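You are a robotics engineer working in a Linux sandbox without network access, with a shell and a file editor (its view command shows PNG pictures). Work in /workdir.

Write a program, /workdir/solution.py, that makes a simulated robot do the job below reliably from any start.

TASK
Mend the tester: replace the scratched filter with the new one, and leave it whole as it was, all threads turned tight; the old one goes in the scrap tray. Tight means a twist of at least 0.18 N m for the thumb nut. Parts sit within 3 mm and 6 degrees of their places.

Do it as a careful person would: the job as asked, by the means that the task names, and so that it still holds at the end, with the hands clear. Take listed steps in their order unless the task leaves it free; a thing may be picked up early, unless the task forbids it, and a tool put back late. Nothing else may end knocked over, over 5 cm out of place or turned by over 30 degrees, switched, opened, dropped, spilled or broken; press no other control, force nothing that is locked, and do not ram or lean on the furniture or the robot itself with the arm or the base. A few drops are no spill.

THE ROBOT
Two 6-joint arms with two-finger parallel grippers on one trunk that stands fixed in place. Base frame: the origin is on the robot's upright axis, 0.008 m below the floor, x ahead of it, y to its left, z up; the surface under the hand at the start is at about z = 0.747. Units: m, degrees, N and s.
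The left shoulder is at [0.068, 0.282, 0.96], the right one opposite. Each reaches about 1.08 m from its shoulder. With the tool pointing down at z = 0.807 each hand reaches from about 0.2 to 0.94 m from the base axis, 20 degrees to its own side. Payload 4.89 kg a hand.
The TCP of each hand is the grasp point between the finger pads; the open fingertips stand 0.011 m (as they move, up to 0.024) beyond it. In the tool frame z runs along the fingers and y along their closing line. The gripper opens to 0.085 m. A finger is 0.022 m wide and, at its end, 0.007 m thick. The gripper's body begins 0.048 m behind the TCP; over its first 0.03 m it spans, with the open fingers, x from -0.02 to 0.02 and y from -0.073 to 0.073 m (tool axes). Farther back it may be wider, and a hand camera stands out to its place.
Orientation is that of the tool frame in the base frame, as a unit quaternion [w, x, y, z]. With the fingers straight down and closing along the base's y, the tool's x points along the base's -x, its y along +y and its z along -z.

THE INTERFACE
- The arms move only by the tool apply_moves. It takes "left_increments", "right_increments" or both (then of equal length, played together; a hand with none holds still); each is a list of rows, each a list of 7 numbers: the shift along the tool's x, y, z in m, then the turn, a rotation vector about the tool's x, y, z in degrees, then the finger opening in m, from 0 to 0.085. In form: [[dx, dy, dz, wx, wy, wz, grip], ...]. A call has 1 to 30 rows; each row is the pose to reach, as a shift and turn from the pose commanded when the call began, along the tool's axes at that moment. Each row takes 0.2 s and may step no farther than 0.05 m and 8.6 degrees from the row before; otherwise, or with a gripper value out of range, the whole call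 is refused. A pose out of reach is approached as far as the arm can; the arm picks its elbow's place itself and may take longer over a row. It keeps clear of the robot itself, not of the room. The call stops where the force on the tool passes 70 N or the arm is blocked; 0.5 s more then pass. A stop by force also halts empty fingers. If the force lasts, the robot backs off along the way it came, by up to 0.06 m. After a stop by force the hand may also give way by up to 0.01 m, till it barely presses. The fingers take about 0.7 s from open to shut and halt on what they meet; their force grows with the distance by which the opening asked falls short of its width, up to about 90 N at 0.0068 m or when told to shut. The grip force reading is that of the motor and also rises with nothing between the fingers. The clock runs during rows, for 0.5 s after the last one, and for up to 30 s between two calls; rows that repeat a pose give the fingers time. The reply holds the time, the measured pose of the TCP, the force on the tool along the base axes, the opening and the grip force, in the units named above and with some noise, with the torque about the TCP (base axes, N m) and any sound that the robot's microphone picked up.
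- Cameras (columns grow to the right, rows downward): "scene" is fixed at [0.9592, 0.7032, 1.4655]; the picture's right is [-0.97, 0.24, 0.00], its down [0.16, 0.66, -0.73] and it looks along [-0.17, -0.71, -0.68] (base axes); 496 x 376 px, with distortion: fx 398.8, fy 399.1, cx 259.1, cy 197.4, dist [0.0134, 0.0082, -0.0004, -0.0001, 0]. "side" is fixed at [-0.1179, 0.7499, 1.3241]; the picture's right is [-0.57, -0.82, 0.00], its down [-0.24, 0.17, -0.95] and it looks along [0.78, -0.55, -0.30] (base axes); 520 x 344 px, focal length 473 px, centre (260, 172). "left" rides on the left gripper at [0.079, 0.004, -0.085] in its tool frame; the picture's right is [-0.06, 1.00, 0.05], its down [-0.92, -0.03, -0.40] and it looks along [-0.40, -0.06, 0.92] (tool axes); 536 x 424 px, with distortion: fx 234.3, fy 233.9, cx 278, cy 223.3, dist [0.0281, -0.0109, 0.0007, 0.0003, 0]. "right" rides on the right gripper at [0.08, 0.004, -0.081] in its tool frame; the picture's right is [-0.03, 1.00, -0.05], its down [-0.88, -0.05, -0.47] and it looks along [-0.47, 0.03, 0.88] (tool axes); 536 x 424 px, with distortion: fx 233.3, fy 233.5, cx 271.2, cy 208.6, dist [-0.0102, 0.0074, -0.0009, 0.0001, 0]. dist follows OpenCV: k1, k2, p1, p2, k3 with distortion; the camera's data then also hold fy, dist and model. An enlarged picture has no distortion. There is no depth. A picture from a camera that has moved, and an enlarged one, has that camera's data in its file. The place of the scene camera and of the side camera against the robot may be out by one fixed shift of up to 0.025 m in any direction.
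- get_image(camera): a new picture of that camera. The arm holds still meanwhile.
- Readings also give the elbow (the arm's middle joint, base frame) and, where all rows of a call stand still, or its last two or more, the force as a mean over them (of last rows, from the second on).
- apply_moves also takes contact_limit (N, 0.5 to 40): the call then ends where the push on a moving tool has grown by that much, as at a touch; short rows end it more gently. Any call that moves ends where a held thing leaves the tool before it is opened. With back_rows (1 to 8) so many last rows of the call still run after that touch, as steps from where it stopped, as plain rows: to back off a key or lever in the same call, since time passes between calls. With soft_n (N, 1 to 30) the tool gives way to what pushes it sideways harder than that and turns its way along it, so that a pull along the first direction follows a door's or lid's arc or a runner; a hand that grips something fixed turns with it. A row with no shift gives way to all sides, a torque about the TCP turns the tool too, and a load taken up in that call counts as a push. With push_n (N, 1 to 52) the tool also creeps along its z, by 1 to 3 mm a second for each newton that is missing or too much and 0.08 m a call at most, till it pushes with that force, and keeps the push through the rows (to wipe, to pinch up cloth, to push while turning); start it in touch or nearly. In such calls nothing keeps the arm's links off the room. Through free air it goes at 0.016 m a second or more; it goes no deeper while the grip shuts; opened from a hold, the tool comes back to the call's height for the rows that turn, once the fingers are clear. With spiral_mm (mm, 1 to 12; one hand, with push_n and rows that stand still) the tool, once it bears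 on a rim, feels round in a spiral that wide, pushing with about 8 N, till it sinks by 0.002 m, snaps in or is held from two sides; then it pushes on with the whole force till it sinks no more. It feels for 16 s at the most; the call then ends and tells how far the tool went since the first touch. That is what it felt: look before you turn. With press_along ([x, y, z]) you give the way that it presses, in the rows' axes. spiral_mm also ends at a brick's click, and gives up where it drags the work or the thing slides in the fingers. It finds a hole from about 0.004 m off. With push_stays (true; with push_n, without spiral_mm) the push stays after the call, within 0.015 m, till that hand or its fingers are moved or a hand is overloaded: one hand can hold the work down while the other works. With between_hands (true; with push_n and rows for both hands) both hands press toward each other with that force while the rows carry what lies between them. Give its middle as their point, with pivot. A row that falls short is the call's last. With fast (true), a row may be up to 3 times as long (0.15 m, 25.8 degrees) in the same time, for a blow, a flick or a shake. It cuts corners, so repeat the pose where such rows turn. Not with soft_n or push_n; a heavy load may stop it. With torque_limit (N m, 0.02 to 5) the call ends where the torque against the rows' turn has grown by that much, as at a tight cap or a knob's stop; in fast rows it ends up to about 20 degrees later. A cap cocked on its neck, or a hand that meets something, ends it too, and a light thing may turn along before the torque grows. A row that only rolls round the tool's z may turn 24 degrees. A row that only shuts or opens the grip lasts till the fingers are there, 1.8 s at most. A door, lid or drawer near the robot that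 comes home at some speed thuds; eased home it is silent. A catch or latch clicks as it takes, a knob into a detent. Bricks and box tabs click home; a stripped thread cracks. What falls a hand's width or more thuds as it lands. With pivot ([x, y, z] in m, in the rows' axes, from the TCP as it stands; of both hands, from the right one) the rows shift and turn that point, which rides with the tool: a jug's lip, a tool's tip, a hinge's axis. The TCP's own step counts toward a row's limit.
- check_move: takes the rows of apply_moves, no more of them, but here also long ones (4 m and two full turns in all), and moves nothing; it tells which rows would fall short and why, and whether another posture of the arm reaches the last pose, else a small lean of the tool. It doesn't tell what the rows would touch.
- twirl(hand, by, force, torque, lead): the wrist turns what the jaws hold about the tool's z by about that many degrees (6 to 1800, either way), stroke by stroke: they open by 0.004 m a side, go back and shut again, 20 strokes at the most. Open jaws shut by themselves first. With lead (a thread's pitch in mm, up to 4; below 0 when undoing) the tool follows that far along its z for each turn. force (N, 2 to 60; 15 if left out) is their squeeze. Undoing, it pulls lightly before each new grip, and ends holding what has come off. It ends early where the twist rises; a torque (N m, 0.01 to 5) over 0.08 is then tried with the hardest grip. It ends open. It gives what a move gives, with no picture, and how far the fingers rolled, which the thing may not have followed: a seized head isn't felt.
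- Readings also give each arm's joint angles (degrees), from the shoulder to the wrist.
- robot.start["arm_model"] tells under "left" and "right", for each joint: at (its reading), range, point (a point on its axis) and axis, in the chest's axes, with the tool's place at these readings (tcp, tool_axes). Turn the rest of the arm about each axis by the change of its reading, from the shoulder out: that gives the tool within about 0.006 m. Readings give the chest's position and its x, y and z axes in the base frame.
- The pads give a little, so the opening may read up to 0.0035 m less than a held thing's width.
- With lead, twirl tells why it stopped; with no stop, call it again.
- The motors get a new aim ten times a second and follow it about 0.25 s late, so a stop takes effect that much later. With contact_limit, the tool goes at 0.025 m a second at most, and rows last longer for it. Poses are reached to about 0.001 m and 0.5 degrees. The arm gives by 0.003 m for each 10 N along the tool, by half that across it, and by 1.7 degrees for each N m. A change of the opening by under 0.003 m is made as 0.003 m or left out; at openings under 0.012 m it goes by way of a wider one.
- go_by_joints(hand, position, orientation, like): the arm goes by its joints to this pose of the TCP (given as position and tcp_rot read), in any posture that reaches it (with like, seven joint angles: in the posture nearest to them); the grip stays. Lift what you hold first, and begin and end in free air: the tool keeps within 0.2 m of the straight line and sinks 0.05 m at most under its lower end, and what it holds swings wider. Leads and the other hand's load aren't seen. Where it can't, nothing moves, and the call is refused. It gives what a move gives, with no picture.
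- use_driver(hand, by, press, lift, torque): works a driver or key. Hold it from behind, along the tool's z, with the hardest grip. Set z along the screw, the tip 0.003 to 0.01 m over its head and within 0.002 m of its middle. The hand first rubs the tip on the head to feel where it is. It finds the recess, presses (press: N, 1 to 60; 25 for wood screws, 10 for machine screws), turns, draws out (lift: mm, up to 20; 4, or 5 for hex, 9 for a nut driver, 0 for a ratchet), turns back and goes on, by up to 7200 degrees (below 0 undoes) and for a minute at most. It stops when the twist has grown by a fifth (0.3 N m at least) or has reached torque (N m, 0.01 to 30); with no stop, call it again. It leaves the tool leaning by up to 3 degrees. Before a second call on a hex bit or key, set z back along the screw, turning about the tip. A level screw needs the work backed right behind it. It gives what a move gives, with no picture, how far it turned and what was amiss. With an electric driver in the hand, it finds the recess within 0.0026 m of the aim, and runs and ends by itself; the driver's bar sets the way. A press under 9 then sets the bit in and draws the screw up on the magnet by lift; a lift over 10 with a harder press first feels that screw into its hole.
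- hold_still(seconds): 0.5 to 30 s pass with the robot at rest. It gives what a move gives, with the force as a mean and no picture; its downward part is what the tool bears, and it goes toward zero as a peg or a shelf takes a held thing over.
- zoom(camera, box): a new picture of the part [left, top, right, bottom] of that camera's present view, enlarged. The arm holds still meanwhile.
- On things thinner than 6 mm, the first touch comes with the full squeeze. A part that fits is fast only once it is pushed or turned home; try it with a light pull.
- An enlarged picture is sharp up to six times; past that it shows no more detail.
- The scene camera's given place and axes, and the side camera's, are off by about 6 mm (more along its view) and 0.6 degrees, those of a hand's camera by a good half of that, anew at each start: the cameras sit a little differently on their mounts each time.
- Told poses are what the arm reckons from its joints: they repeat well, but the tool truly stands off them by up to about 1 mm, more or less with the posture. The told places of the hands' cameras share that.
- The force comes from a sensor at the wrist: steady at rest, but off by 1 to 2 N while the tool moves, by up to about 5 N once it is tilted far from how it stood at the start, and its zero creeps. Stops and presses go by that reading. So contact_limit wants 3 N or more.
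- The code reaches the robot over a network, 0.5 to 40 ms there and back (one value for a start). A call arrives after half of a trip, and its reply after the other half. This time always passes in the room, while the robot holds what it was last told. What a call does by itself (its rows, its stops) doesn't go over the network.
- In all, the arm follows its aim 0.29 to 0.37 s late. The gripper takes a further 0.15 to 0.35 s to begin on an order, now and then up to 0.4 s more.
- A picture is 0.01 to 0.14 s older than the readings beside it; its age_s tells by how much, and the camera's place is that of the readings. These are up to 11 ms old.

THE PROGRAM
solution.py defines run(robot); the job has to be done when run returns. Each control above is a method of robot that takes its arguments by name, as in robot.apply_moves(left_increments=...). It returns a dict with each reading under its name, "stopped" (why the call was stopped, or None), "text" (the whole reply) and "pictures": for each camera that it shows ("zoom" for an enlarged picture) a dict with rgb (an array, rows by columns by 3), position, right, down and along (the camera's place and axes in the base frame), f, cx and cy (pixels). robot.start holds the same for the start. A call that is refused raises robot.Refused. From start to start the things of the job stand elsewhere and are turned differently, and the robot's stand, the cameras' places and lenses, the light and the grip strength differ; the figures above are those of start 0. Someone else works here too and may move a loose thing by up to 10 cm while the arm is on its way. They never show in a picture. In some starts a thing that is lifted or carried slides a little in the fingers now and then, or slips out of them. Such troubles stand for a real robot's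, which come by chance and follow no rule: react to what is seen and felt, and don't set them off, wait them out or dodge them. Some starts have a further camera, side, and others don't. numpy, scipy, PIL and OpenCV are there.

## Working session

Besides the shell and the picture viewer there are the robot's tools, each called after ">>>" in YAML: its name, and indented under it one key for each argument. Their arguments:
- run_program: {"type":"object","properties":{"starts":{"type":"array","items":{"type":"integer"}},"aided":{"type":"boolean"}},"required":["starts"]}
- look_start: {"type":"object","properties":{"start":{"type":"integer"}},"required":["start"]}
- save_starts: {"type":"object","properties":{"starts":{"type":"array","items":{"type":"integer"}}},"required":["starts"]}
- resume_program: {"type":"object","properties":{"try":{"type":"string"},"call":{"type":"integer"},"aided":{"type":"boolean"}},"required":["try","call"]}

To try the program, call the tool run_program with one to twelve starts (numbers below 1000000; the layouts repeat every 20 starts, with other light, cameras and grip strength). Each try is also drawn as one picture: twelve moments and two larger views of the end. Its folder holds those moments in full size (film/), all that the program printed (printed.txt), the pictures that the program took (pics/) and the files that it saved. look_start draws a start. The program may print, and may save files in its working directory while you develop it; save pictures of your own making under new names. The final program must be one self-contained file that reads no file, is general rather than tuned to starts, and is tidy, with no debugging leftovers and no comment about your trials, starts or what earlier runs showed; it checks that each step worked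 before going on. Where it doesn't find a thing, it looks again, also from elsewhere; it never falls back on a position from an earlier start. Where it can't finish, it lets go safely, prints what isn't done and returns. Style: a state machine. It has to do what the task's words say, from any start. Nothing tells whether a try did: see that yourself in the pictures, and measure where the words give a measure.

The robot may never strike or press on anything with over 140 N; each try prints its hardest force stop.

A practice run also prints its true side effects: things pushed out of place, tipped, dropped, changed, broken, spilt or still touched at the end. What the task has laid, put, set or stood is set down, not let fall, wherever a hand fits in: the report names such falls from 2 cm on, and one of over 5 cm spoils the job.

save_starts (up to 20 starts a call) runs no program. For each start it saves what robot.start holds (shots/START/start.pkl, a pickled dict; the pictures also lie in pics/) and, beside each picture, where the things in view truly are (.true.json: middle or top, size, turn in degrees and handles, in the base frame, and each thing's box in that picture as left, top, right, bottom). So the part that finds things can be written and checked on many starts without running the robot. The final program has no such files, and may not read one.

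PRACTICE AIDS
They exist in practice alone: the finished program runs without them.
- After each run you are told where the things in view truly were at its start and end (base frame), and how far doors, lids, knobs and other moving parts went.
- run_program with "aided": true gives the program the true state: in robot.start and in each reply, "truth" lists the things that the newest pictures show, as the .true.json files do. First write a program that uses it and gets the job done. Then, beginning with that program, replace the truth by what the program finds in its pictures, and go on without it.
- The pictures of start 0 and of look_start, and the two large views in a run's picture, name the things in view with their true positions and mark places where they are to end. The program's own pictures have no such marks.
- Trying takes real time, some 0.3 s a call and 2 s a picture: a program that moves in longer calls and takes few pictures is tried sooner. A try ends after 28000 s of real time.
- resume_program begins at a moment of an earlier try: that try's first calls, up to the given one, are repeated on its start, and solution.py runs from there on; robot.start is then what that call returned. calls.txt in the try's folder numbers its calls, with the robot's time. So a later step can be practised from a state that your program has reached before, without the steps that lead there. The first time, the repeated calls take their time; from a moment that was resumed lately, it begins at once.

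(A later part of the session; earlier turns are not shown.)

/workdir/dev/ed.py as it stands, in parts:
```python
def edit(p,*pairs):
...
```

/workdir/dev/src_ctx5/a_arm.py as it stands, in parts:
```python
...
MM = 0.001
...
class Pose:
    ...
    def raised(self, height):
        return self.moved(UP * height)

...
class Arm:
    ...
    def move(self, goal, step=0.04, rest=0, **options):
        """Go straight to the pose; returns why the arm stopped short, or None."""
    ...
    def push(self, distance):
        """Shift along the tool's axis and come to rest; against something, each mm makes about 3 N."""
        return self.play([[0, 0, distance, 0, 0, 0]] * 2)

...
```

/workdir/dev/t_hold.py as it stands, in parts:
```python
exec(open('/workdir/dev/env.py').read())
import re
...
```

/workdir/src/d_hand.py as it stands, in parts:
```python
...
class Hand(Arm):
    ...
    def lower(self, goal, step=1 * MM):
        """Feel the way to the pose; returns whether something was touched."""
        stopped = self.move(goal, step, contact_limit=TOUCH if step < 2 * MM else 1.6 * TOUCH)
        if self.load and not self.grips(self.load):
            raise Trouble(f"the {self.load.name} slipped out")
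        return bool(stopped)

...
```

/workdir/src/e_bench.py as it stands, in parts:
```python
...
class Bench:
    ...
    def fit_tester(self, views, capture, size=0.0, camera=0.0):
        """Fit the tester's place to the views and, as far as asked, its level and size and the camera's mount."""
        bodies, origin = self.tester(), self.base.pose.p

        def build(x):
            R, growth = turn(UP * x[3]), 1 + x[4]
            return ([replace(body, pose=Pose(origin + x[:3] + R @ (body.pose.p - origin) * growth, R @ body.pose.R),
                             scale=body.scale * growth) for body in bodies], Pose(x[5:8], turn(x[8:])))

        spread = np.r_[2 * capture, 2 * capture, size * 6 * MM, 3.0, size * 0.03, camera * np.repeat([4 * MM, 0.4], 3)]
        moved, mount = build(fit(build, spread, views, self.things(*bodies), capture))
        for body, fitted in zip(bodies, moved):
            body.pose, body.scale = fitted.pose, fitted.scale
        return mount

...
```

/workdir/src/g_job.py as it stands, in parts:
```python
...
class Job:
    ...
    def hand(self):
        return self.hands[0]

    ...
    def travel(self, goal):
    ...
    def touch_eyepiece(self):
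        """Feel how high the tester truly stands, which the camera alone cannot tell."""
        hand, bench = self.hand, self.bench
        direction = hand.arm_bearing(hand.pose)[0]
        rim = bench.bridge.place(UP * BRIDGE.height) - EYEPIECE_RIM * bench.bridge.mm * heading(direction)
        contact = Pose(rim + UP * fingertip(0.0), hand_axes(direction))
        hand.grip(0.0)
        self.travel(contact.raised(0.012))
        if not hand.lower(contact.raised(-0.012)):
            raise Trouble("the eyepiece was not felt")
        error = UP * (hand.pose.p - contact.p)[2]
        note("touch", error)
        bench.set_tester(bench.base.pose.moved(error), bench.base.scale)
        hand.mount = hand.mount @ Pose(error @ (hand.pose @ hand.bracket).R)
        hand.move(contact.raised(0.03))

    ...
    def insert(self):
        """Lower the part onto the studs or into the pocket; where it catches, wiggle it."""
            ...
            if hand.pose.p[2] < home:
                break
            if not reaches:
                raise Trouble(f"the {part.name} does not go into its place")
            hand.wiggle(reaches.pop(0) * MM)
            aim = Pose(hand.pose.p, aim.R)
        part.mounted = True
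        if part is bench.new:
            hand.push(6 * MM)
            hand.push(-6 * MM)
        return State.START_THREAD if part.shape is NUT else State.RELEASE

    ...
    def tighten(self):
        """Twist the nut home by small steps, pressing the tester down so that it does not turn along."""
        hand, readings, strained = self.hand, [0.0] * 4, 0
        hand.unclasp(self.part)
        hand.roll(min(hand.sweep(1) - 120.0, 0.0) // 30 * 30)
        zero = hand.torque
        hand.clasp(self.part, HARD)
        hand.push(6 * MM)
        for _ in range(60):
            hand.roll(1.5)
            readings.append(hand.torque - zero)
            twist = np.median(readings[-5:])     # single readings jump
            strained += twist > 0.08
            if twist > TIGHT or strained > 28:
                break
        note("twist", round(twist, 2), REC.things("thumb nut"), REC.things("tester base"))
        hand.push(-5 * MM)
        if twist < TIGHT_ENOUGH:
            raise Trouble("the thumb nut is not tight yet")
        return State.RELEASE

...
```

```bash
cd /workdir && sed -n 1,62p runs/022_start3/log.txt | cut -c1-230
```

```text
STATE SURVEY None @0
boards [(array([ 0.704, -0.108,  0.757]), -96, 0.78, 0.75), (array([ 0.718, -0.043,  0.767]), -96, 0.51, 0.55), (array([ 0.703, -0.192,  0.768]), -96, 0.46, 0.6), (array([0.733, 0.101, 0.767]), 85, 0.35, 0.46), (array([ 0.704, -0.
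   #1 t=4.8 l n=8 [-16.5 -159.9 6.6|0 0 -0|85.0] 670.0 61.5 1056.5 F 0.22 0.94 -0.27 Tz 0.0 w 85.3 0.2 j 19
   #2 get_image left
   #3 t=6.9 r n=7 [39.8 121.2 3.1|0 0 0|85.0] 637.7 -276.7 1057.5 F 0.7 0.74 -0.31 Tz 0.01 w 85.3 0.1 j 1
   #4 get_image right
boards [(array([ 0.702, -0.108,  0.761]), -96, 0.79, 0.75), (array([ 0.7  , -0.207,  0.761]), -96, 0.51, 0.62), (array([ 0.711, -0.033,  0.757]), -96, 0.59, 0.57), (array([0.733, 0.101, 0.768]), 84, 0.35, 0.45), (array([ 0.71 , -0
seek_tester [(0.49, array([ 0.69 , -0.091,  0.762])), (0.49, array([ 0.69 , -0.091,  0.762])), (0.49, array([ 0.69 , -0.091,  0.762])), (0.28, array([ 0.843, -0.184,  0.762]))]
   #5 t=15.6 l n=12 [270.3 328.4 -23.1|0 0 -0|85.0] 399.1 389.3 1079.7 F 0.0 0.3 0.0 Tz 0.01 w 85.3 0.1 j -18
   #6 t=20.1 r n=19 [-47.7 194.8 119.1|-0 -0 -117|85.0] 685.1 -81.5 938.3 F 0.63 0.26 -0.26 Tz 0.02 w 85.3 0.0 j -99
   #7 zoom right [151, 84, 433, 308]
   #8 t=24.2 r n=17 [-112.0 59.9 -40.0|-0 -0 100|85.0] 581.4 -8.8 978.8 F 0.09 0.36 -0.31 Tz -0.01 w 85.3 0.0 j 10
   #9 zoom right [68, 167, 289, 342]
   #10 t=26.9 r n=10 [0.0 -220.0 0.1|0 0 0|85.0] 644.9 -219.8 978.3 F 0.38 0.27 -0.04 Tz 0.01 w 85.3 0.1 j -10
   #11 zoom right [267, 174, 491, 352]
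   #12 t=31.1 r n=17 [-78.3 100.2 40.2|0 0 100|85.0] 691.5 -100.9 937.9 F 0.2 -0.05 -0.33 Tz 0.0 w 85.3 0.0 j 99
   #13 zoom right [144, 80, 443, 316]
calibrated right [-6.   3.2 -3.6] [-0.38  0.11 -0.25] 0.7668980300254292 0.9332735547795966
   #14 t=33.8 r n=1 [0.0 0.0 0.0|0 0 0|0.0] 691.5 -100.9 938.0 F 0.19 -0.23 -0.51 Tz -0.01 w 0.0 63.5 j 99
   #15 t=37.8 r n=17 [4.0 -17.3 23.1|0 0 -99|0.0] 673.7 -98.8 914.6 F 0.58 0.41 0.26 Tz 0.02 w 0.0 64.3 j 0
   #16 t=43.5 r n=25 [0.1 -0.0 23.9|0 0 0|0.0] cont=3.0 673.6 -98.7 891.0 F 0.6 0.4 0.3 Tz 0.02 w 0.0 63.3 j 0
TROUBLE the eyepiece was not felt
STATE RECOVER None @16
   #17 t=45.4 r n=6 [-0.2 0.3 -189.1|-0 -0 -0|0.0] 673.8 -98.5 1080.4 F 0.3 0.7 -0.2 Tz -0.01 w 0.0 64.5 j 0
STATE SURVEY None @17
   #18 get_image right
   #19 get_image left
boards [(array([ 0.709, -0.109,  0.752]), -95, 0.66, 0.73), (array([ 0.716, -0.033,  0.75 ]), -95, 0.49, 0.57), (array([ 0.703, -0.193,  0.745]), -95, 0.54, 0.63), (array([0.736, 0.112, 0.741]), 85, 0.42, 0.46), (array([ 0.709, -0
   #20 t=50.4 r n=9 [130.6 -190.8 27.3|0 0 16|0.0] 601.3 -318.1 1052.2 F 0.12 -0.03 -0.28 Tz 0.01 w 0.0 64.0 j -4
   #21 get_image right
   #22 t=53.7 l n=13 [-238.7 -289.3 28.4|-0 0 -0|85.0] 638.5 101.0 1051.4 F -0.16 0.63 -0.34 Tz 0.0 w 85.3 0.0 j 17
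   #23 get_image left
boards [(array([ 0.708, -0.112,  0.761]), -95, 0.77, 0.73), (array([ 0.702, -0.193,  0.756]), -95, 0.44, 0.6), (array([ 0.717, -0.036,  0.747]), -96, 0.5, 0.53), (array([0.738, 0.106, 0.74 ]), 84, 0.38, 0.5), (array([ 0.708, -0.11
seek_tester [(0.37, array([ 0.694, -0.094,  0.754])), (0.33, array([ 0.694, -0.092,  0.758])), (0.26, array([ 0.695, -0.095,  0.764])), (0.27, array([ 0.845, -0.113,  0.757]))]
   #24 t=62.0 l n=11 [238.5 289.3 -28.3|-0 -0 -0|85.0] 399.3 389.5 1080.1 F 0.3 0.8 -0.1 Tz -0.01 w 85.3 0.1 j -18
   #25 t=66.5 r n=19 [-88.9 232.6 120.8|0 -0 -116|0.0] 689.6 -85.2 930.9 F 0.38 0.25 0.03 Tz 0.01 w 0.0 63.4 j -99
   #26 zoom right [161, 81, 439, 301]
   #27 t=70.6 r n=17 [-112.2 59.9 -39.9|0 0 100|0.0] 585.7 -11.2 970.7 F 0.2 0.23 0.35 Tz 0.0 w 0.0 63.5 j 10
   #28 zoom right [75, 163, 294, 336]
   #29 t=73.3 r n=10 [0.1 -220.0 0.0|-0 0 0|0.0] 647.4 -222.5 970.9 F 0.32 0.55 -0.37 Tz 0.0 w 0.0 64.0 j -10
   #30 zoom right [270, 170, 493, 346]
   #31 t=77.4 r n=17 [-78.4 100.1 40.1|0 0 100|0.0] 694.4 -104.6 930.8 F 0.14 0.22 0.16 Tz 0.02 w 0.0 63.8 j 99
   #32 zoom right [155, 74, 450, 308]
calibrated right [ 0.1 -0.8  1.7] [-0.03 -0.01  0.02] 0.7523833736877271 0.9344092186996402
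   #33 t=79.1 r n=1 [0.0 0.0 0.0|0 0 0|0.0] 694.4 -104.7 930.8 F 0.12 -0.01 0.14 Tz 0.02 w 0.0 63.5 j 99
   #34 t=83.2 r n=17 [7.8 -20.4 17.9|-0 0 -99|0.0] 673.6 -98.9 912.8 F 0.66 0.25 0.44 Tz 0.01 w 0.0 63.9 j 1
   #35 t=88.9 r n=25 [-0.0 0.0 24.0|0 -0 -0|0.0] cont=3.0 673.5 -98.6 891.0 F 0.1 0.2 1.1 Tz 0.03 w 0.0 69.3 j 1 stopped:row 25 ): the force on the tool changed by as much as
touch [-0.     -0.     -0.0098]
   #36 t=89.9 r n=2 [0.2 -0.1 -39.8|0 -0 -0|0.0] 673.5 -98.9 930.9 F 0.1 0.4 0.0 Tz -0.02 w 0.0 63.8 j 1
seek scrap tray [ 0.691 -0.38   0.747] 0.55 0.59 1.0
seek scrap tray [ 0.691 -0.38   0.747] 0.55 0.58 1.0
seek scrap tray [ 0.691 -0.38   0.747] 0.56 0.59 1.0
seek scrap tray [ 0.691 -0.38   0.747] 0.55 0.58 1.0
seek scrap tray [ 0.691 -0.38   0.747] 0.55 0.6 1.0
seek scrap tray [ 0.691 -0.38   0.747] 0.56 0.59 1.0
seek new filter [ 0.707 -0.243  0.747] 0.7 0.99 0.69
seek new filter [ 0.938 -0.258  0.747] 0.0 0.0 0.0
seek new filter [ 0.742 -0.067  0.747] 0.57 0.06 0.02
seek new filter [ 0.938 -0.234  0.747] 0.0 0.0 0.0
seek new filter [ 1.025 -0.24   0.747] 0.0 0.0 0.0
seek new filter [ 0.939 -0.263  0.747] 0.0 0.0 0.0
STATE CHOOSE thumb nut @36 err [ 0.3  0.2 -1.4] tilt 0
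```

```bash
cd /workdir && cat > /tmp/e5.py <<'EOF'
import sys; sys.path.insert(0,'/workdir/dev')
from ed import edit
edit('src/g_job.py',
("""        self.travel(contact.raised(0.012))
        if not hand.lower(contact.raised(-0.012)):""","""        self.travel(contact.raised(0.022))
        if not hand.lower(contact.raised(-0.022)):"""),
("hand.move(contact.raised(0.03))","hand.move(contact.raised(0.04))"),
("""        hand.push(6 * MM)
        for _ in range(60):""","""        hand.push(7 * MM)
        for _ in range(60):"""),
("hand.push(-5 * MM)","hand.push(-6 * MM)"))
edit('src/e_bench.py',("size * 6 * MM","size * 15 * MM"))
EOF
python /tmp/e5.py; grep -h "^touch" runs/0{14,15,16,17,18,19,20,21}_*/log.txt | sed 's/.* \(\S*\) *\]/\1/' | sort -g | awk '{printf "%.1f ",$1*1000}'; echo; grep -h "^calibrated" runs/0{16,18,19,20,21}_*/log.txt | cut -c1-110 | sort -u | head -40; cat dev/stats.py | head -30
```

```text
-8.9 -6.3 -5.6 -5.3 -5.2 -4.1 -4.0 -3.7 -3.3 -3.2 -3.1 -3.0 -2.9 -2.7 -2.7 -2.5 -2.0 -1.7 -1.2 -0.7 0.2 0.4 0.7 0.8 1.0 1.0 1.8 2.6 3.2 3.5 4.1 4.1 4.2 4.3 
calibrated left [ 0.1  3.8 -2. ] [-0.32  0.14 -0.22] 0.72204355635123 0.9487529137826644
calibrated left [ 0.4  3.  -0.8] [-0.33  0.08 -0.21] 0.7171476662307669 0.9501557271873713
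calibrated left [ 0.6 -5.4 -1.5] [-0.31  0.02  0.4 ] 0.7769733079272801 0.9805446552107667
calibrated left [ 1.2 -3.2  0.7] [ 0.1   0.36 -0.45] 0.8898687287038268 0.98615558333361
calibrated left [ 1.7  0.3 -2.4] [-0.18  0.07 -0.17] 0.8219714657016254 0.9236058762923259
calibrated left [ 1.8  0.4 -2.8] [-0.15  0.04 -0.08] 0.80928155110957 0.925384504829038
calibrated left [ 1.9  3.8 -0.7] [ 0.01 -0.15 -0.  ] 0.7527394714517148 0.9351673634099209
calibrated left [ 2.   0.4 -2.7] [0.24 0.18 0.12] 0.8600631073216332 0.9286556956254487
calibrated left [ 2.   3.7 -5. ] [ 0.3   0.15 -0.12] 0.7885441960578254 0.9369975457477123
calibrated left [ 2.  -0.6 -4.2] [ 0.21  0.12 -0.24] 0.7647306570050895 0.9491177396177298
calibrated left [ 3.   3.  -1.7] [ 0.39 -0.05  0.2 ] 0.8687001601962738 0.9639475436892695
calibrated left [ 4.9 -1.7 -6.4] [-0.01  0.36 -0.07] 0.8455478638255707 0.9268967112279216
calibrated left [-0.9  0.5  0.3] [ 0.17 -0.17 -0.29] 0.8158435650578282 0.9494715422661255
calibrated left [-1.1  2.   0.1] [ 0.01  0.22 -0.03] 0.8507273569836549 0.9881481630326769
calibrated left [-1.6  2.6  1.1] [ 0.09  0.11 -0.13] 0.8094072441871828 0.939007615621
calibrated left [-2.  -2.6 -2.8] [ 0.16 -0.02 -0.  ] 0.8174858369309169 0.9875303624774994
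calibrated left [-2.5 -0.8  3.2] [-0.35  0.24 -0.27] 0.7612466589920573 0.9935441052471231
calibrated left [1.  1.7 2.5] [0.32 0.04 0.15] 0.8444368908997649 0.9699094581122825
calibrated left [2.5 2.6 0.1] [ 0.02 -0.25 -0.45] 0.841807597444901 0.9649031161163343
calibrated right [ 0.2 -0.2 -2.2] [ 0.33 -0.11  0.11] 0.9009038298376517 0.9736233376254737
calibrated right [ 0.5 -0.7 -1.9] [-0.08  0.22 -0.08] 0.8096019696347969 0.9805446552107667
calibrated right [ 1.6 -0.8 -5.1] [ 0.36 -0.09 -0.27] 0.8327152863617635 0.9494715422661255
calibrated right [ 2.  -2.3  5.6] [-0.01  0.05  0.41] 0.7873716241917079 0.9875303624774994
calibrated right [ 2.4 -1.1 -1.2] [0.09 0.32 0.3 ] 0.8584834834834835 0.98615558333361
calibrated right [ 3.3 -4.   0.1] [-0.39 -0.05 -0.13] 0.7933252915158826 0.9699094581122825
calibrated right [-0.  -0.4  1.5] [-0.07 -0.14  0.45] 0.8054315476190477 0.9236058762923259
calibrated right [-0.3 -1.5 -4.2] [-0.21 -0.44 -0.08] 0.7155840114080635 0.9342116043624229
calibrated right [-0.6 -1.9 -3.1] [-0.26 -0.31 -0.1 ] 0.6989344300726904 0.9322891130565991
calibrated right [-1.4 -3.6 -0.4] [-0.01  0.06  0.01] 0.8476190476190476 0.9649031161163343
calibrated right [-1.7  0.6 -1.8] [-0.06 -0.45 -0.05] 0.8526821549024791 0.9758803631351288
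calibrated right [-2.2  4.8 -1.6] [ 0.19  0.06 -0.4 ] 0.8483466362599772 0.9935441052471231
calibrated right [-2.2 -0.6 -1.1] [0.21 0.04 0.01] 0.8406940063091483 0.9351673634099209
calibrated right [-2.6 -4.5  1.8] [ 0.31 -0.24 -0.02] 0.7364152473641524 0.9639475436892695
calibrated right [-2.8  0.6  4.9] [ 0.03  0.18 -0.25] 0.8378870673952641 0.9268967112279216
calibrated right [-3.8 -0.9 -3.5] [0.14 0.29 0.  ] 0.8324649298597194 0.939007615621
calibrated right [-6.2  1.5 -0.8] [-0.5   0.16 -0.19] 0.7560462819622255 0.9338471919761417
calibrated right [0.6 0.3 6.3] [0.3  0.2  0.13] 0.8638073739653875 0.9881481630326769
calibrated right [1.1 0.5 5.6] [-0.21 -0.12  0.12] 0.843357898101972 0.9778711310810535
calibrated right [1.4 0.4 5.6] [-0.24 -0.24  0.15] 0.815278457845002 0.9774679384747813
import sys,glob,re,collections,numpy as np
D=collections.defaultdict(list)
for pat in sys.argv[1:]:
  for f in sorted(glob.glob(f'/workdir/runs/{pat}_start*/log.txt')):
    run=f.split('/')[-2].replace('_start',':'); st=''; n=0
    for l in open(f):
        w=l.split()
        if l.startswith('   #'): n=w[0]
        elif w[0]=='STATE': st=w[1]; part=w[3] if len(w)>3 else ''
        elif w[0]=='boards': D['board'].append((max(float(x) for x in re.findall(r'\), -?\d+, ([\d.]+),',l)),run))
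        elif w[0]=='seek_tester': D['seek_tester'].append((max(float(x) for x in re.findall(r'\(([\d.]+), array',l)),run))
        elif w[0]=='calibrated': D['calibrated'].append((round(float(w[-2]),2),run))
        elif w[0]=='tester' and len(l.split(']')[1].split())==2: D['tester '+st].append((float(w[-1]),run+n+part))
        elif w[0]=='check': D[f'check {w[1]} {w[2]}'].append((float(w[-3]),f'{run}{n}{st[0]} p{w[-2]} s{w[-1]}'))
        elif w[0]=='hold': D[f'hold {w[2]}'].append((float(w[-1]),run+n))
        elif w[0]=='nut': D['nut'].append((float(w[-1]),run+n))
        elif w[0]=='twist': D['twist'].append((float(w[1]),run+n))
        elif w[0]=='track' and float(w[-1])>0.6: D[f'track {w[2]}'].append((float(w[-3]),f'{run}{n} p{w[-2]}'))
for k,v in sorted(D.items()):
    v.sort(); print(k,len(v),'med',v[len(v)//2][0],'|',*[f'{a}({b})' for a,b in v[:4]])
```

```bash
cd /workdir && python dev/build.py && df -h /workdir | tail -1 && du -sh runs
```

```text
1952 lines
/dev/vda        252G  4.3G   77G   6% /
2.7G	runs
```

>>> run_program:
  starts: [100,101,102,103,104,105,106,107,108,109]
  aided: true

```text
start 100: the program ran to its end; ended at 1036 s after 619 calls; force stops 0; side effects: none; picture: runs/023_start100/film.png
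truly, at the start (base frame, m): tester base middle [0.877, 0.11, 0.818], turned -101.0 degrees; new filter middle [0.983, 0.058, 0.763], turned 33.0 degrees; stage plate middle [0.877, 0.11, 0.804], turned -101.0 degrees; eyepiece bridge middle [0.877, 0.11, 0.869], turned -101.0 degrees; spacer tube middle [0.889, 0.166, 0.833], turned -101.0 degrees; spacer tube middle [0.866, 0.055, 0.833], turned -101.0 degrees; thumb nut middle [0.889, 0.166, 0.874], turned 58.0 degrees; thumb nut middle [0.866, 0.055, 0.874], turned 120.0 degrees; scratched filter middle [0.877, 0.11, 0.794], turned -101.0 degrees; scrap top [0.909, -0.178, 0.762], turned -83.0 degrees; scrap tray middle [0.909, -0.178, 0.768], turned -83.0 degrees; teal cloth middle [0.925, -0.382, 0.771], its own corners [[0.915, -0.34, 0.752], [0.834, -0.36, 0.766], [0.894, -0.336, 0.801], [1.06, -0.371, 0.748]], 18% lying open
truly, at the end (base frame, m): tester base middle [0.891, 0.109, 0.818], turned -119.0 degrees; new filter middle [0.891, 0.11, 0.794], turned 119.0 degrees; stage plate middle [0.89, 0.109, 0.804], turned -119.0 degrees; eyepiece bridge middle [0.891, 0.109, 0.869], turned -119.0 degrees; spacer tube middle [0.918, 0.158, 0.833], turned -120.0 degrees; spacer tube middle [0.863, 0.06, 0.833], turned -120.0 degrees; thumb nut middle [0.918, 0.158, 0.874], turned 161.0 degrees; thumb nut middle [0.863, 0.06, 0.874], turned -143.0 degrees; scratched filter middle [0.91, -0.177, 0.767], turned -69.0 degrees; scrap top [0.909, -0.178, 0.762], turned -83.0 degrees

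start 101: the program ran to its end; ended at 1057 s after 580 calls; force stops 0; side effects: none; picture: runs/023_start101/film.png
truly, at the start (base frame, m): tester base middle [0.84, 0.081, 0.806], turned -57.0 degrees; new filter middle [0.968, 0.123, 0.752], turned -131.0 degrees; stage plate middle [0.84, 0.081, 0.792], turned -57.0 degrees; eyepiece bridge middle [0.84, 0.081, 0.856], turned -57.0 degrees; spacer tube middle [0.809, 0.128, 0.822], turned -57.0 degrees; spacer tube middle [0.87, 0.035, 0.822], turned -57.0 degrees; thumb nut middle [0.809, 0.128, 0.863], turned 116.0 degrees; thumb nut middle [0.87, 0.035, 0.862], turned 75.0 degrees; scratched filter middle [0.84, 0.081, 0.782], turned -57.0 degrees; scrap top [1.004, -0.15, 0.751], turned -32.0 degrees; yellow t-shirt middle [0.613, 0.489, 0.768], its own corners (two of the hem, then the upper outer ends) [[0.568, 0.554, 0.738], [0.612, 0.497, 0.738], [0.554, 0.396, 0.738], [0.65, 0.576, 0.738]], the middle of its top edge [0.637, 0.405, 0.742], 21% lying open
truly, at the end (base frame, m): tester base middle [0.839, 0.081, 0.806], turned -57.0 degrees; new filter middle [0.839, 0.081, 0.782], turned 135.0 degrees; stage plate middle [0.838, 0.081, 0.792], turned -57.0 degrees; eyepiece bridge middle [0.839, 0.082, 0.856], turned -57.0 degrees; spacer tube middle [0.809, 0.128, 0.821], turned -56.0 degrees; spacer tube middle [0.87, 0.035, 0.821], turned -56.0 degrees; thumb nut middle [0.809, 0.128, 0.861], turned -51.0 degrees; thumb nut middle [0.869, 0.035, 0.861], turned -93.0 degrees; scratched filter middle [1.006, -0.15, 0.756], turned 149.0 degrees; scrap top [1.004, -0.15, 0.751], turned -32.0 degrees; yellow t-shirt middle [0.613, 0.489, 0.768], its own corners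 (two of the hem, then the upper outer ends) [[0.568, 0.554, 0.738], [0.612, 0.497, 0.738], [0.554, 0.396, 0.738], [0.65, 0.576, 0.738]], the middle of its top edge [0.637, 0.405, 0.742], 21% lying open

start 102: the program ran to its end; ended at 988 s after 549 calls; force stops 0; side effects: none; picture: runs/023_start102/film.png
truly, at the start (base frame, m): tester base middle [0.64, -0.255, 0.815], turned -103.0 degrees; new filter middle [0.818, -0.251, 0.758], turned 127.0 degrees; stage plate middle [0.64, -0.255, 0.8], turned -103.0 degrees; eyepiece bridge middle [0.64, -0.255, 0.868], turned -103.0 degrees; spacer tube middle [0.653, -0.198, 0.831], turned -103.0 degrees; spacer tube middle [0.626, -0.312, 0.831], turned -103.0 degrees; thumb nut middle [0.654, -0.198, 0.875], turned 106.0 degrees; thumb nut middle [0.627, -0.312, 0.876], turned -21.0 degrees; scratched filter middle [0.64, -0.255, 0.789], turned -103.0 degrees; scrap top [0.651, -0.421, 0.756], turned 113.0 degrees; teal cloth middle [0.588, -0.69, 0.765], its own corners [[0.592, -0.647, 0.746], [0.51, -0.638, 0.76], [0.575, -0.636, 0.795], [0.718, -0.725, 0.742]], 18% lying open; scrap tray middle [0.651, -0.421, 0.763], turned 113.0 degrees
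truly, at the end (base frame, m): tester base middle [0.642, -0.255, 0.815], turned -103.0 degrees; new filter middle [0.642, -0.255, 0.789], turned -171.0 degrees; stage plate middle [0.643, -0.254, 0.8], turned -103.0 degrees; eyepiece bridge middle [0.643, -0.254, 0.867], turned -103.0 degrees; spacer tube middle [0.656, -0.197, 0.831], turned -104.0 degrees; spacer tube middle [0.629, -0.311, 0.831], turned -105.0 degrees; thumb nut middle [0.655, -0.198, 0.873], turned 13.0 degrees; thumb nut middle [0.629, -0.312, 0.873], turned -92.0 degrees; scratched filter middle [0.652, -0.42, 0.762], turned -172.0 degrees; scrap top [0.652, -0.421, 0.756], turned 113.0 degrees; scrap tray middle [0.652, -0.421, 0.763], turned 113.0 degrees

start 103: the program ran to its end; ended at 966 s after 555 calls; force stops 0; side effects: none; picture: runs/023_start103/film.png
truly, at the start (base frame, m): tester base middle [0.694, -0.093, 0.808], turned -108.0 degrees; new filter middle [0.708, -0.242, 0.753], turned -136.0 degrees; stage plate middle [0.694, -0.093, 0.794], turned -108.0 degrees; eyepiece bridge middle [0.694, -0.093, 0.858], turned -108.0 degrees; spacer tube middle [0.711, -0.04, 0.823], turned -108.0 degrees; spacer tube middle [0.676, -0.147, 0.823], turned -108.0 degrees; thumb nut middle [0.711, -0.04, 0.864], turned 18.0 degrees; thumb nut middle [0.676, -0.147, 0.864], turned 85.0 degrees; scratched filter middle [0.694, -0.093, 0.783], turned -108.0 degrees; scrap top [0.694, -0.381, 0.752], turned -72.0 degrees; scrap tray middle [0.694, -0.381, 0.759], turned -72.0 degrees; teal cloth middle [0.68, -0.56, 0.761], its own corners [[0.677, -0.517, 0.742], [0.594, -0.523, 0.756], [0.658, -0.51, 0.791], [0.815, -0.571, 0.738]], 18% lying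 open; work board middle [0.708, -0.109, 0.749], turned -95.0 degrees
truly, at the end (base frame, m): tester base middle [0.694, -0.094, 0.808], turned -109.0 degrees; new filter middle [0.694, -0.094, 0.783], turned -150.0 degrees; stage plate middle [0.694, -0.093, 0.794], turned -109.0 degrees; eyepiece bridge middle [0.694, -0.094, 0.858], turned -109.0 degrees; spacer tube middle [0.712, -0.041, 0.823], turned -109.0 degrees; spacer tube middle [0.677, -0.147, 0.823], turned -109.0 degrees; thumb nut middle [0.712, -0.041, 0.863], turned 140.0 degrees; thumb nut middle [0.676, -0.147, 0.863], turned -147.0 degrees; scratched filter middle [0.696, -0.383, 0.757], turned -176.0 degrees; scrap top [0.694, -0.381, 0.752], turned -72.0 degrees; scrap tray middle [0.694, -0.381, 0.759], turned -72.0 degrees

start 104: the program ran to its end; ended at 975 s after 565 calls; force stops 0; side effects: none; picture: runs/023_start104/film.png
truly, at the start (base frame, m): tester base middle [0.733, 0.089, 0.805], turned -92.0 degrees; new filter middle [0.694, -0.062, 0.749], turned -136.0 degrees; stage plate middle [0.733, 0.089, 0.79], turned -92.0 degrees; eyepiece bridge middle [0.733, 0.089, 0.857], turned -92.0 degrees; spacer tube middle [0.736, 0.147, 0.821], turned -92.0 degrees; spacer tube middle [0.731, 0.031, 0.821], turned -92.0 degrees; thumb nut middle [0.736, 0.147, 0.862], turned -92.0 degrees; thumb nut middle [0.731, 0.031, 0.862], turned -92.0 degrees; scratched filter middle [0.733, 0.089, 0.78], turned -92.0 degrees; scrap top [0.749, -0.195, 0.747], turned -101.0 degrees; scrap tray middle [0.749, -0.195, 0.754], turned -101.0 degrees; yellow t-shirt middle [0.683, 0.567, 0.764], its own corners (two of the hem, then the upper outer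 ends) [[0.68, 0.646, 0.734], [0.687, 0.574, 0.734], [0.585, 0.519, 0.733], [0.761, 0.621, 0.733]], the middle of its top edge [0.66, 0.483, 0.737], 21% lying open; work board middle [0.688, 0.017, 0.744], turned -84.0 degrees; teal cloth middle [0.662, -0.51, 0.756], its own corners [[0.658, -0.467, 0.737], [0.575, -0.476, 0.751], [0.638, -0.46, 0.786], [0.797, -0.516, 0.733]], 18% lying open; leaflet middle [0.963, 0.032, 0.865], turned -91.0 degrees
truly, at the end (base frame, m): tester base middle [0.734, 0.088, 0.805], turned -93.0 degrees; new filter middle [0.733, 0.089, 0.78], turned -115.0 degrees; stage plate middle [0.733, 0.088, 0.79], turned -93.0 degrees; eyepiece bridge middle [0.734, 0.089, 0.857], turned -93.0 degrees; spacer tube middle [0.737, 0.146, 0.821], turned -94.0 degrees; spacer tube middle [0.731, 0.031, 0.821], turned -94.0 degrees; thumb nut middle [0.737, 0.146, 0.862], turned -151.0 degrees; thumb nut middle [0.73, 0.031, 0.862], turned -152.0 degrees; scratched filter middle [0.75, -0.194, 0.753], turned -115.0 degrees; scrap top [0.749, -0.195, 0.747], turned -101.0 degrees; teal cloth middle [0.662, -0.51, 0.756], its own corners [[0.658, -0.467, 0.737], [0.575, -0.476, 0.751], [0.638, -0.46, 0.786], [0.797, -0.516, 0.733]], 18% lying open

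start 105: the program ran to its end; ended at 1367 s after 747 calls; force stops 0; side effects: none; picture: runs/023_start105/film.png
truly, at the start (base frame, m): tester base middle [0.848, 0.061, 0.815], turned -87.0 degrees; new filter middle [0.915, 0.176, 0.758], turned -144.0 degrees; stage plate middle [0.848, 0.061, 0.8], turned -87.0 degrees; eyepiece bridge middle [0.848, 0.061, 0.868], turned -87.0 degrees; spacer tube middle [0.845, 0.12, 0.831], turned -87.0 degrees; spacer tube middle [0.851, 0.002, 0.831], turned -87.0 degrees; thumb nut middle [0.845, 0.12, 0.874], turned -87.0 degrees; thumb nut middle [0.851, 0.002, 0.875], turned 9.0 degrees; scratched filter middle [0.848, 0.061, 0.79], turned -87.0 degrees; scrap top [0.913, -0.151, 0.756], turned 172.0 degrees
truly, at the end (base frame, m): tester base middle [0.847, 0.057, 0.815], turned -88.0 degrees; new filter middle [0.847, 0.057, 0.79], turned 63.0 degrees; stage plate middle [0.848, 0.057, 0.8], turned -87.0 degrees; eyepiece bridge middle [0.848, 0.057, 0.868], turned -88.0 degrees; spacer tube middle [0.844, 0.116, 0.831], turned -88.0 degrees; spacer tube middle [0.849, -0.002, 0.831], turned -87.0 degrees; thumb nut middle [0.844, 0.116, 0.874], turned 169.0 degrees; thumb nut middle [0.849, -0.002, 0.874], turned -42.0 degrees; scratched filter middle [0.911, -0.155, 0.762], turned -43.0 degrees; scrap top [0.913, -0.151, 0.756], turned 172.0 degrees
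lift: the new filter did not come free
lift: the new filter did not come free
insert: the stage plate does not go into its place

start 106: the program ran to its end; ended at 1139 s after 607 calls; force stops 0; side effects: none; picture: runs/023_start106/film.png
truly, at the start (base frame, m): tester base middle [0.705, -0.054, 0.822], turned -82.0 degrees; new filter middle [0.735, -0.257, 0.765], turned -41.0 degrees; stage plate middle [0.705, -0.054, 0.807], turned -82.0 degrees; eyepiece bridge middle [0.705, -0.054, 0.874], turned -82.0 degrees; spacer tube middle [0.697, 0.004, 0.838], turned -82.0 degrees; spacer tube middle [0.713, -0.112, 0.838], turned -82.0 degrees; thumb nut middle [0.697, 0.004, 0.88], turned -82.0 degrees; thumb nut middle [0.713, -0.112, 0.88], turned -82.0 degrees; scratched filter middle [0.705, -0.054, 0.796], turned -82.0 degrees; scrap top [0.662, -0.393, 0.763], turned 123.0 degrees; scrap tray middle [0.662, -0.393, 0.77], turned 123.0 degrees; teal cloth middle [0.577, -0.578, 0.772], its own corners [[0.582, -0.535, 0.754], [0.5, -0.525, 0.767], [0.565, -0.524, 0.802], [0.707, -0.615, 0.75]], 18% lying open; work board middle [0.696, -0.12, 0.761], turned -99.0 degrees
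truly, at the end (base frame, m): tester base middle [0.705, -0.055, 0.822], turned -83.0 degrees; new filter middle [0.705, -0.055, 0.796], turned 22.0 degrees; stage plate middle [0.705, -0.054, 0.807], turned -82.0 degrees; eyepiece bridge middle [0.705, -0.054, 0.874], turned -83.0 degrees; spacer tube middle [0.698, 0.004, 0.838], turned -82.0 degrees; spacer tube middle [0.713, -0.112, 0.838], turned -85.0 degrees; thumb nut middle [0.698, 0.003, 0.88], turned 89.0 degrees; thumb nut middle [0.713, -0.113, 0.88], turned 86.0 degrees; scratched filter middle [0.662, -0.393, 0.769], turned -161.0 degrees; scrap top [0.662, -0.393, 0.763], turned 123.0 degrees; teal cloth middle [0.577, -0.578, 0.772], its own corners [[0.582, -0.535, 0.754], [0.5, -0.525, 0.767], [0.565, -0.524, 0.802], [0.707, -0.615, 0.75]], 18% lying open; scrap tray middle [0.662, -0.393, 0.77], turned 123.0 degrees
insert: the spacer tube does not go into its place

start 107: the program ran to its end; ended at 930 s after 553 calls; force stops 0; side effects: none; picture: runs/023_start107/film.png
truly, at the start (base frame, m): tester base middle [0.789, 0.093, 0.804], turned -111.0 degrees; new filter middle [0.899, -0.057, 0.748], turned -39.0 degrees; stage plate middle [0.789, 0.093, 0.789], turned -111.0 degrees; eyepiece bridge middle [0.789, 0.093, 0.855], turned -111.0 degrees; spacer tube middle [0.81, 0.147, 0.819], turned -111.0 degrees; spacer tube middle [0.768, 0.039, 0.819], turned -111.0 degrees; thumb nut middle [0.81, 0.147, 0.861], turned -111.0 degrees; thumb nut middle [0.768, 0.039, 0.861], turned -111.0 degrees; scratched filter middle [0.789, 0.093, 0.779], turned -111.0 degrees; scrap top [0.866, -0.166, 0.746], turned 16.0 degrees
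truly, at the end (base frame, m): tester base middle [0.787, 0.092, 0.804], turned -112.0 degrees; new filter middle [0.787, 0.092, 0.779], turned -51.0 degrees; stage plate middle [0.787, 0.092, 0.789], turned -112.0 degrees; eyepiece bridge middle [0.787, 0.092, 0.855], turned -112.0 degrees; spacer tube middle [0.808, 0.145, 0.819], turned -112.0 degrees; spacer tube middle [0.765, 0.038, 0.819], turned -112.0 degrees; thumb nut middle [0.808, 0.145, 0.861], turned -103.0 degrees; thumb nut middle [0.765, 0.038, 0.861], turned -156.0 degrees; scratched filter middle [0.867, -0.167, 0.752], turned -178.0 degrees; scrap top [0.866, -0.166, 0.746], turned 16.0 degrees

start 108: the program ran to its end; ended at 1017 s after 576 calls; force stops 0; side effects: none; picture: runs/023_start108/film.png
truly, at the start (base frame, m): tester base middle [0.694, 0.046, 0.821], turned -91.0 degrees; new filter middle [0.713, -0.084, 0.765], turned 159.0 degrees; stage plate middle [0.694, 0.046, 0.806], turned -91.0 degrees; eyepiece bridge middle [0.694, 0.046, 0.872], turned -91.0 degrees; spacer tube middle [0.695, 0.103, 0.836], turned -91.0 degrees; spacer tube middle [0.694, -0.01, 0.836], turned -91.0 degrees; thumb nut middle [0.695, 0.103, 0.878], turned 131.0 degrees; thumb nut middle [0.694, -0.01, 0.879], turned 26.0 degrees; scratched filter middle [0.694, 0.046, 0.796], turned -91.0 degrees; scrap top [0.699, -0.229, 0.764], turned -17.0 degrees; scrap tray middle [0.699, -0.229, 0.77], turned -17.0 degrees
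truly, at the end (base frame, m): tester base middle [0.694, 0.047, 0.821], turned -91.0 degrees; new filter middle [0.694, 0.047, 0.796], turned 137.0 degrees; stage plate middle [0.694, 0.048, 0.806], turned -91.0 degrees; eyepiece bridge middle [0.695, 0.048, 0.872], turned -91.0 degrees; spacer tube middle [0.696, 0.105, 0.836], turned -91.0 degrees; spacer tube middle [0.694, -0.009, 0.836], turned -91.0 degrees; thumb nut middle [0.695, 0.104, 0.877], turned 169.0 degrees; thumb nut middle [0.694, -0.01, 0.877], turned 82.0 degrees; scratched filter middle [0.695, -0.229, 0.769], turned -93.0 degrees; scrap top [0.699, -0.228, 0.764], turned -17.0 degrees; teal cloth middle [0.673, -0.543, 0.773], its own corners [[0.669, -0.5, 0.754], [0.586, -0.509, 0.768], [0.649, -0.493, 0.803], [0.809, -0.549, 0.75]], 18% lying open; yellow t-shirt middle [0.698, 0.534, 0.781], its own corners (two of the hem, then the upper outer ends) [[0.694, 0.613, 0.751], [0.702, 0.541, 0.751], [0.599, 0.486, 0.75], [0.776, 0.588, 0.75]], the middle of its top edge [0.674, 0.45, 0.754], 21% lying open

start 109: the program ran to its end; ended at 1057 s after 594 calls; force stops 0; side effects: none; picture: runs/023_start109/film.png
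truly, at the start (base frame, m): tester base middle [0.873, 0.096, 0.82], turned -92.0 degrees; new filter middle [0.922, -0.078, 0.765], turned 68.0 degrees; stage plate middle [0.873, 0.096, 0.805], turned -92.0 degrees; eyepiece bridge middle [0.873, 0.096, 0.87], turned -92.0 degrees; spacer tube middle [0.875, 0.152, 0.835], turned -92.0 degrees; spacer tube middle [0.871, 0.04, 0.835], turned -92.0 degrees; thumb nut middle [0.875, 0.152, 0.875], turned 27.0 degrees; thumb nut middle [0.871, 0.04, 0.875], turned -92.0 degrees; scratched filter middle [0.873, 0.096, 0.795], turned -92.0 degrees; scrap top [0.918, -0.169, 0.763], turned -17.0 degrees; yellow t-shirt middle [0.745, 0.639, 0.781], its own corners (two of the hem, then the upper outer ends) [[0.728, 0.716, 0.751], [0.748, 0.646, 0.751], [0.656, 0.574, 0.75], [0.812, 0.705, 0.75]], the middle of its top edge [0.736, 0.552, 0.754], 21% lying open
truly, at the end (base frame, m): tester base middle [0.873, 0.096, 0.82], turned -92.0 degrees; new filter middle [0.874, 0.096, 0.795], turned 57.0 degrees; stage plate middle [0.874, 0.097, 0.805], turned -92.0 degrees; eyepiece bridge middle [0.874, 0.097, 0.87], turned -92.0 degrees; spacer tube middle [0.875, 0.152, 0.835], turned -107.0 degrees; spacer tube middle [0.871, 0.041, 0.835], turned -92.0 degrees; thumb nut middle [0.876, 0.152, 0.875], turned 130.0 degrees; thumb nut middle [0.871, 0.04, 0.875], turned 10.0 degrees; scratched filter middle [0.915, -0.164, 0.769], turned 42.0 degrees; scrap top [0.918, -0.169, 0.763], turned -17.0 degrees
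```

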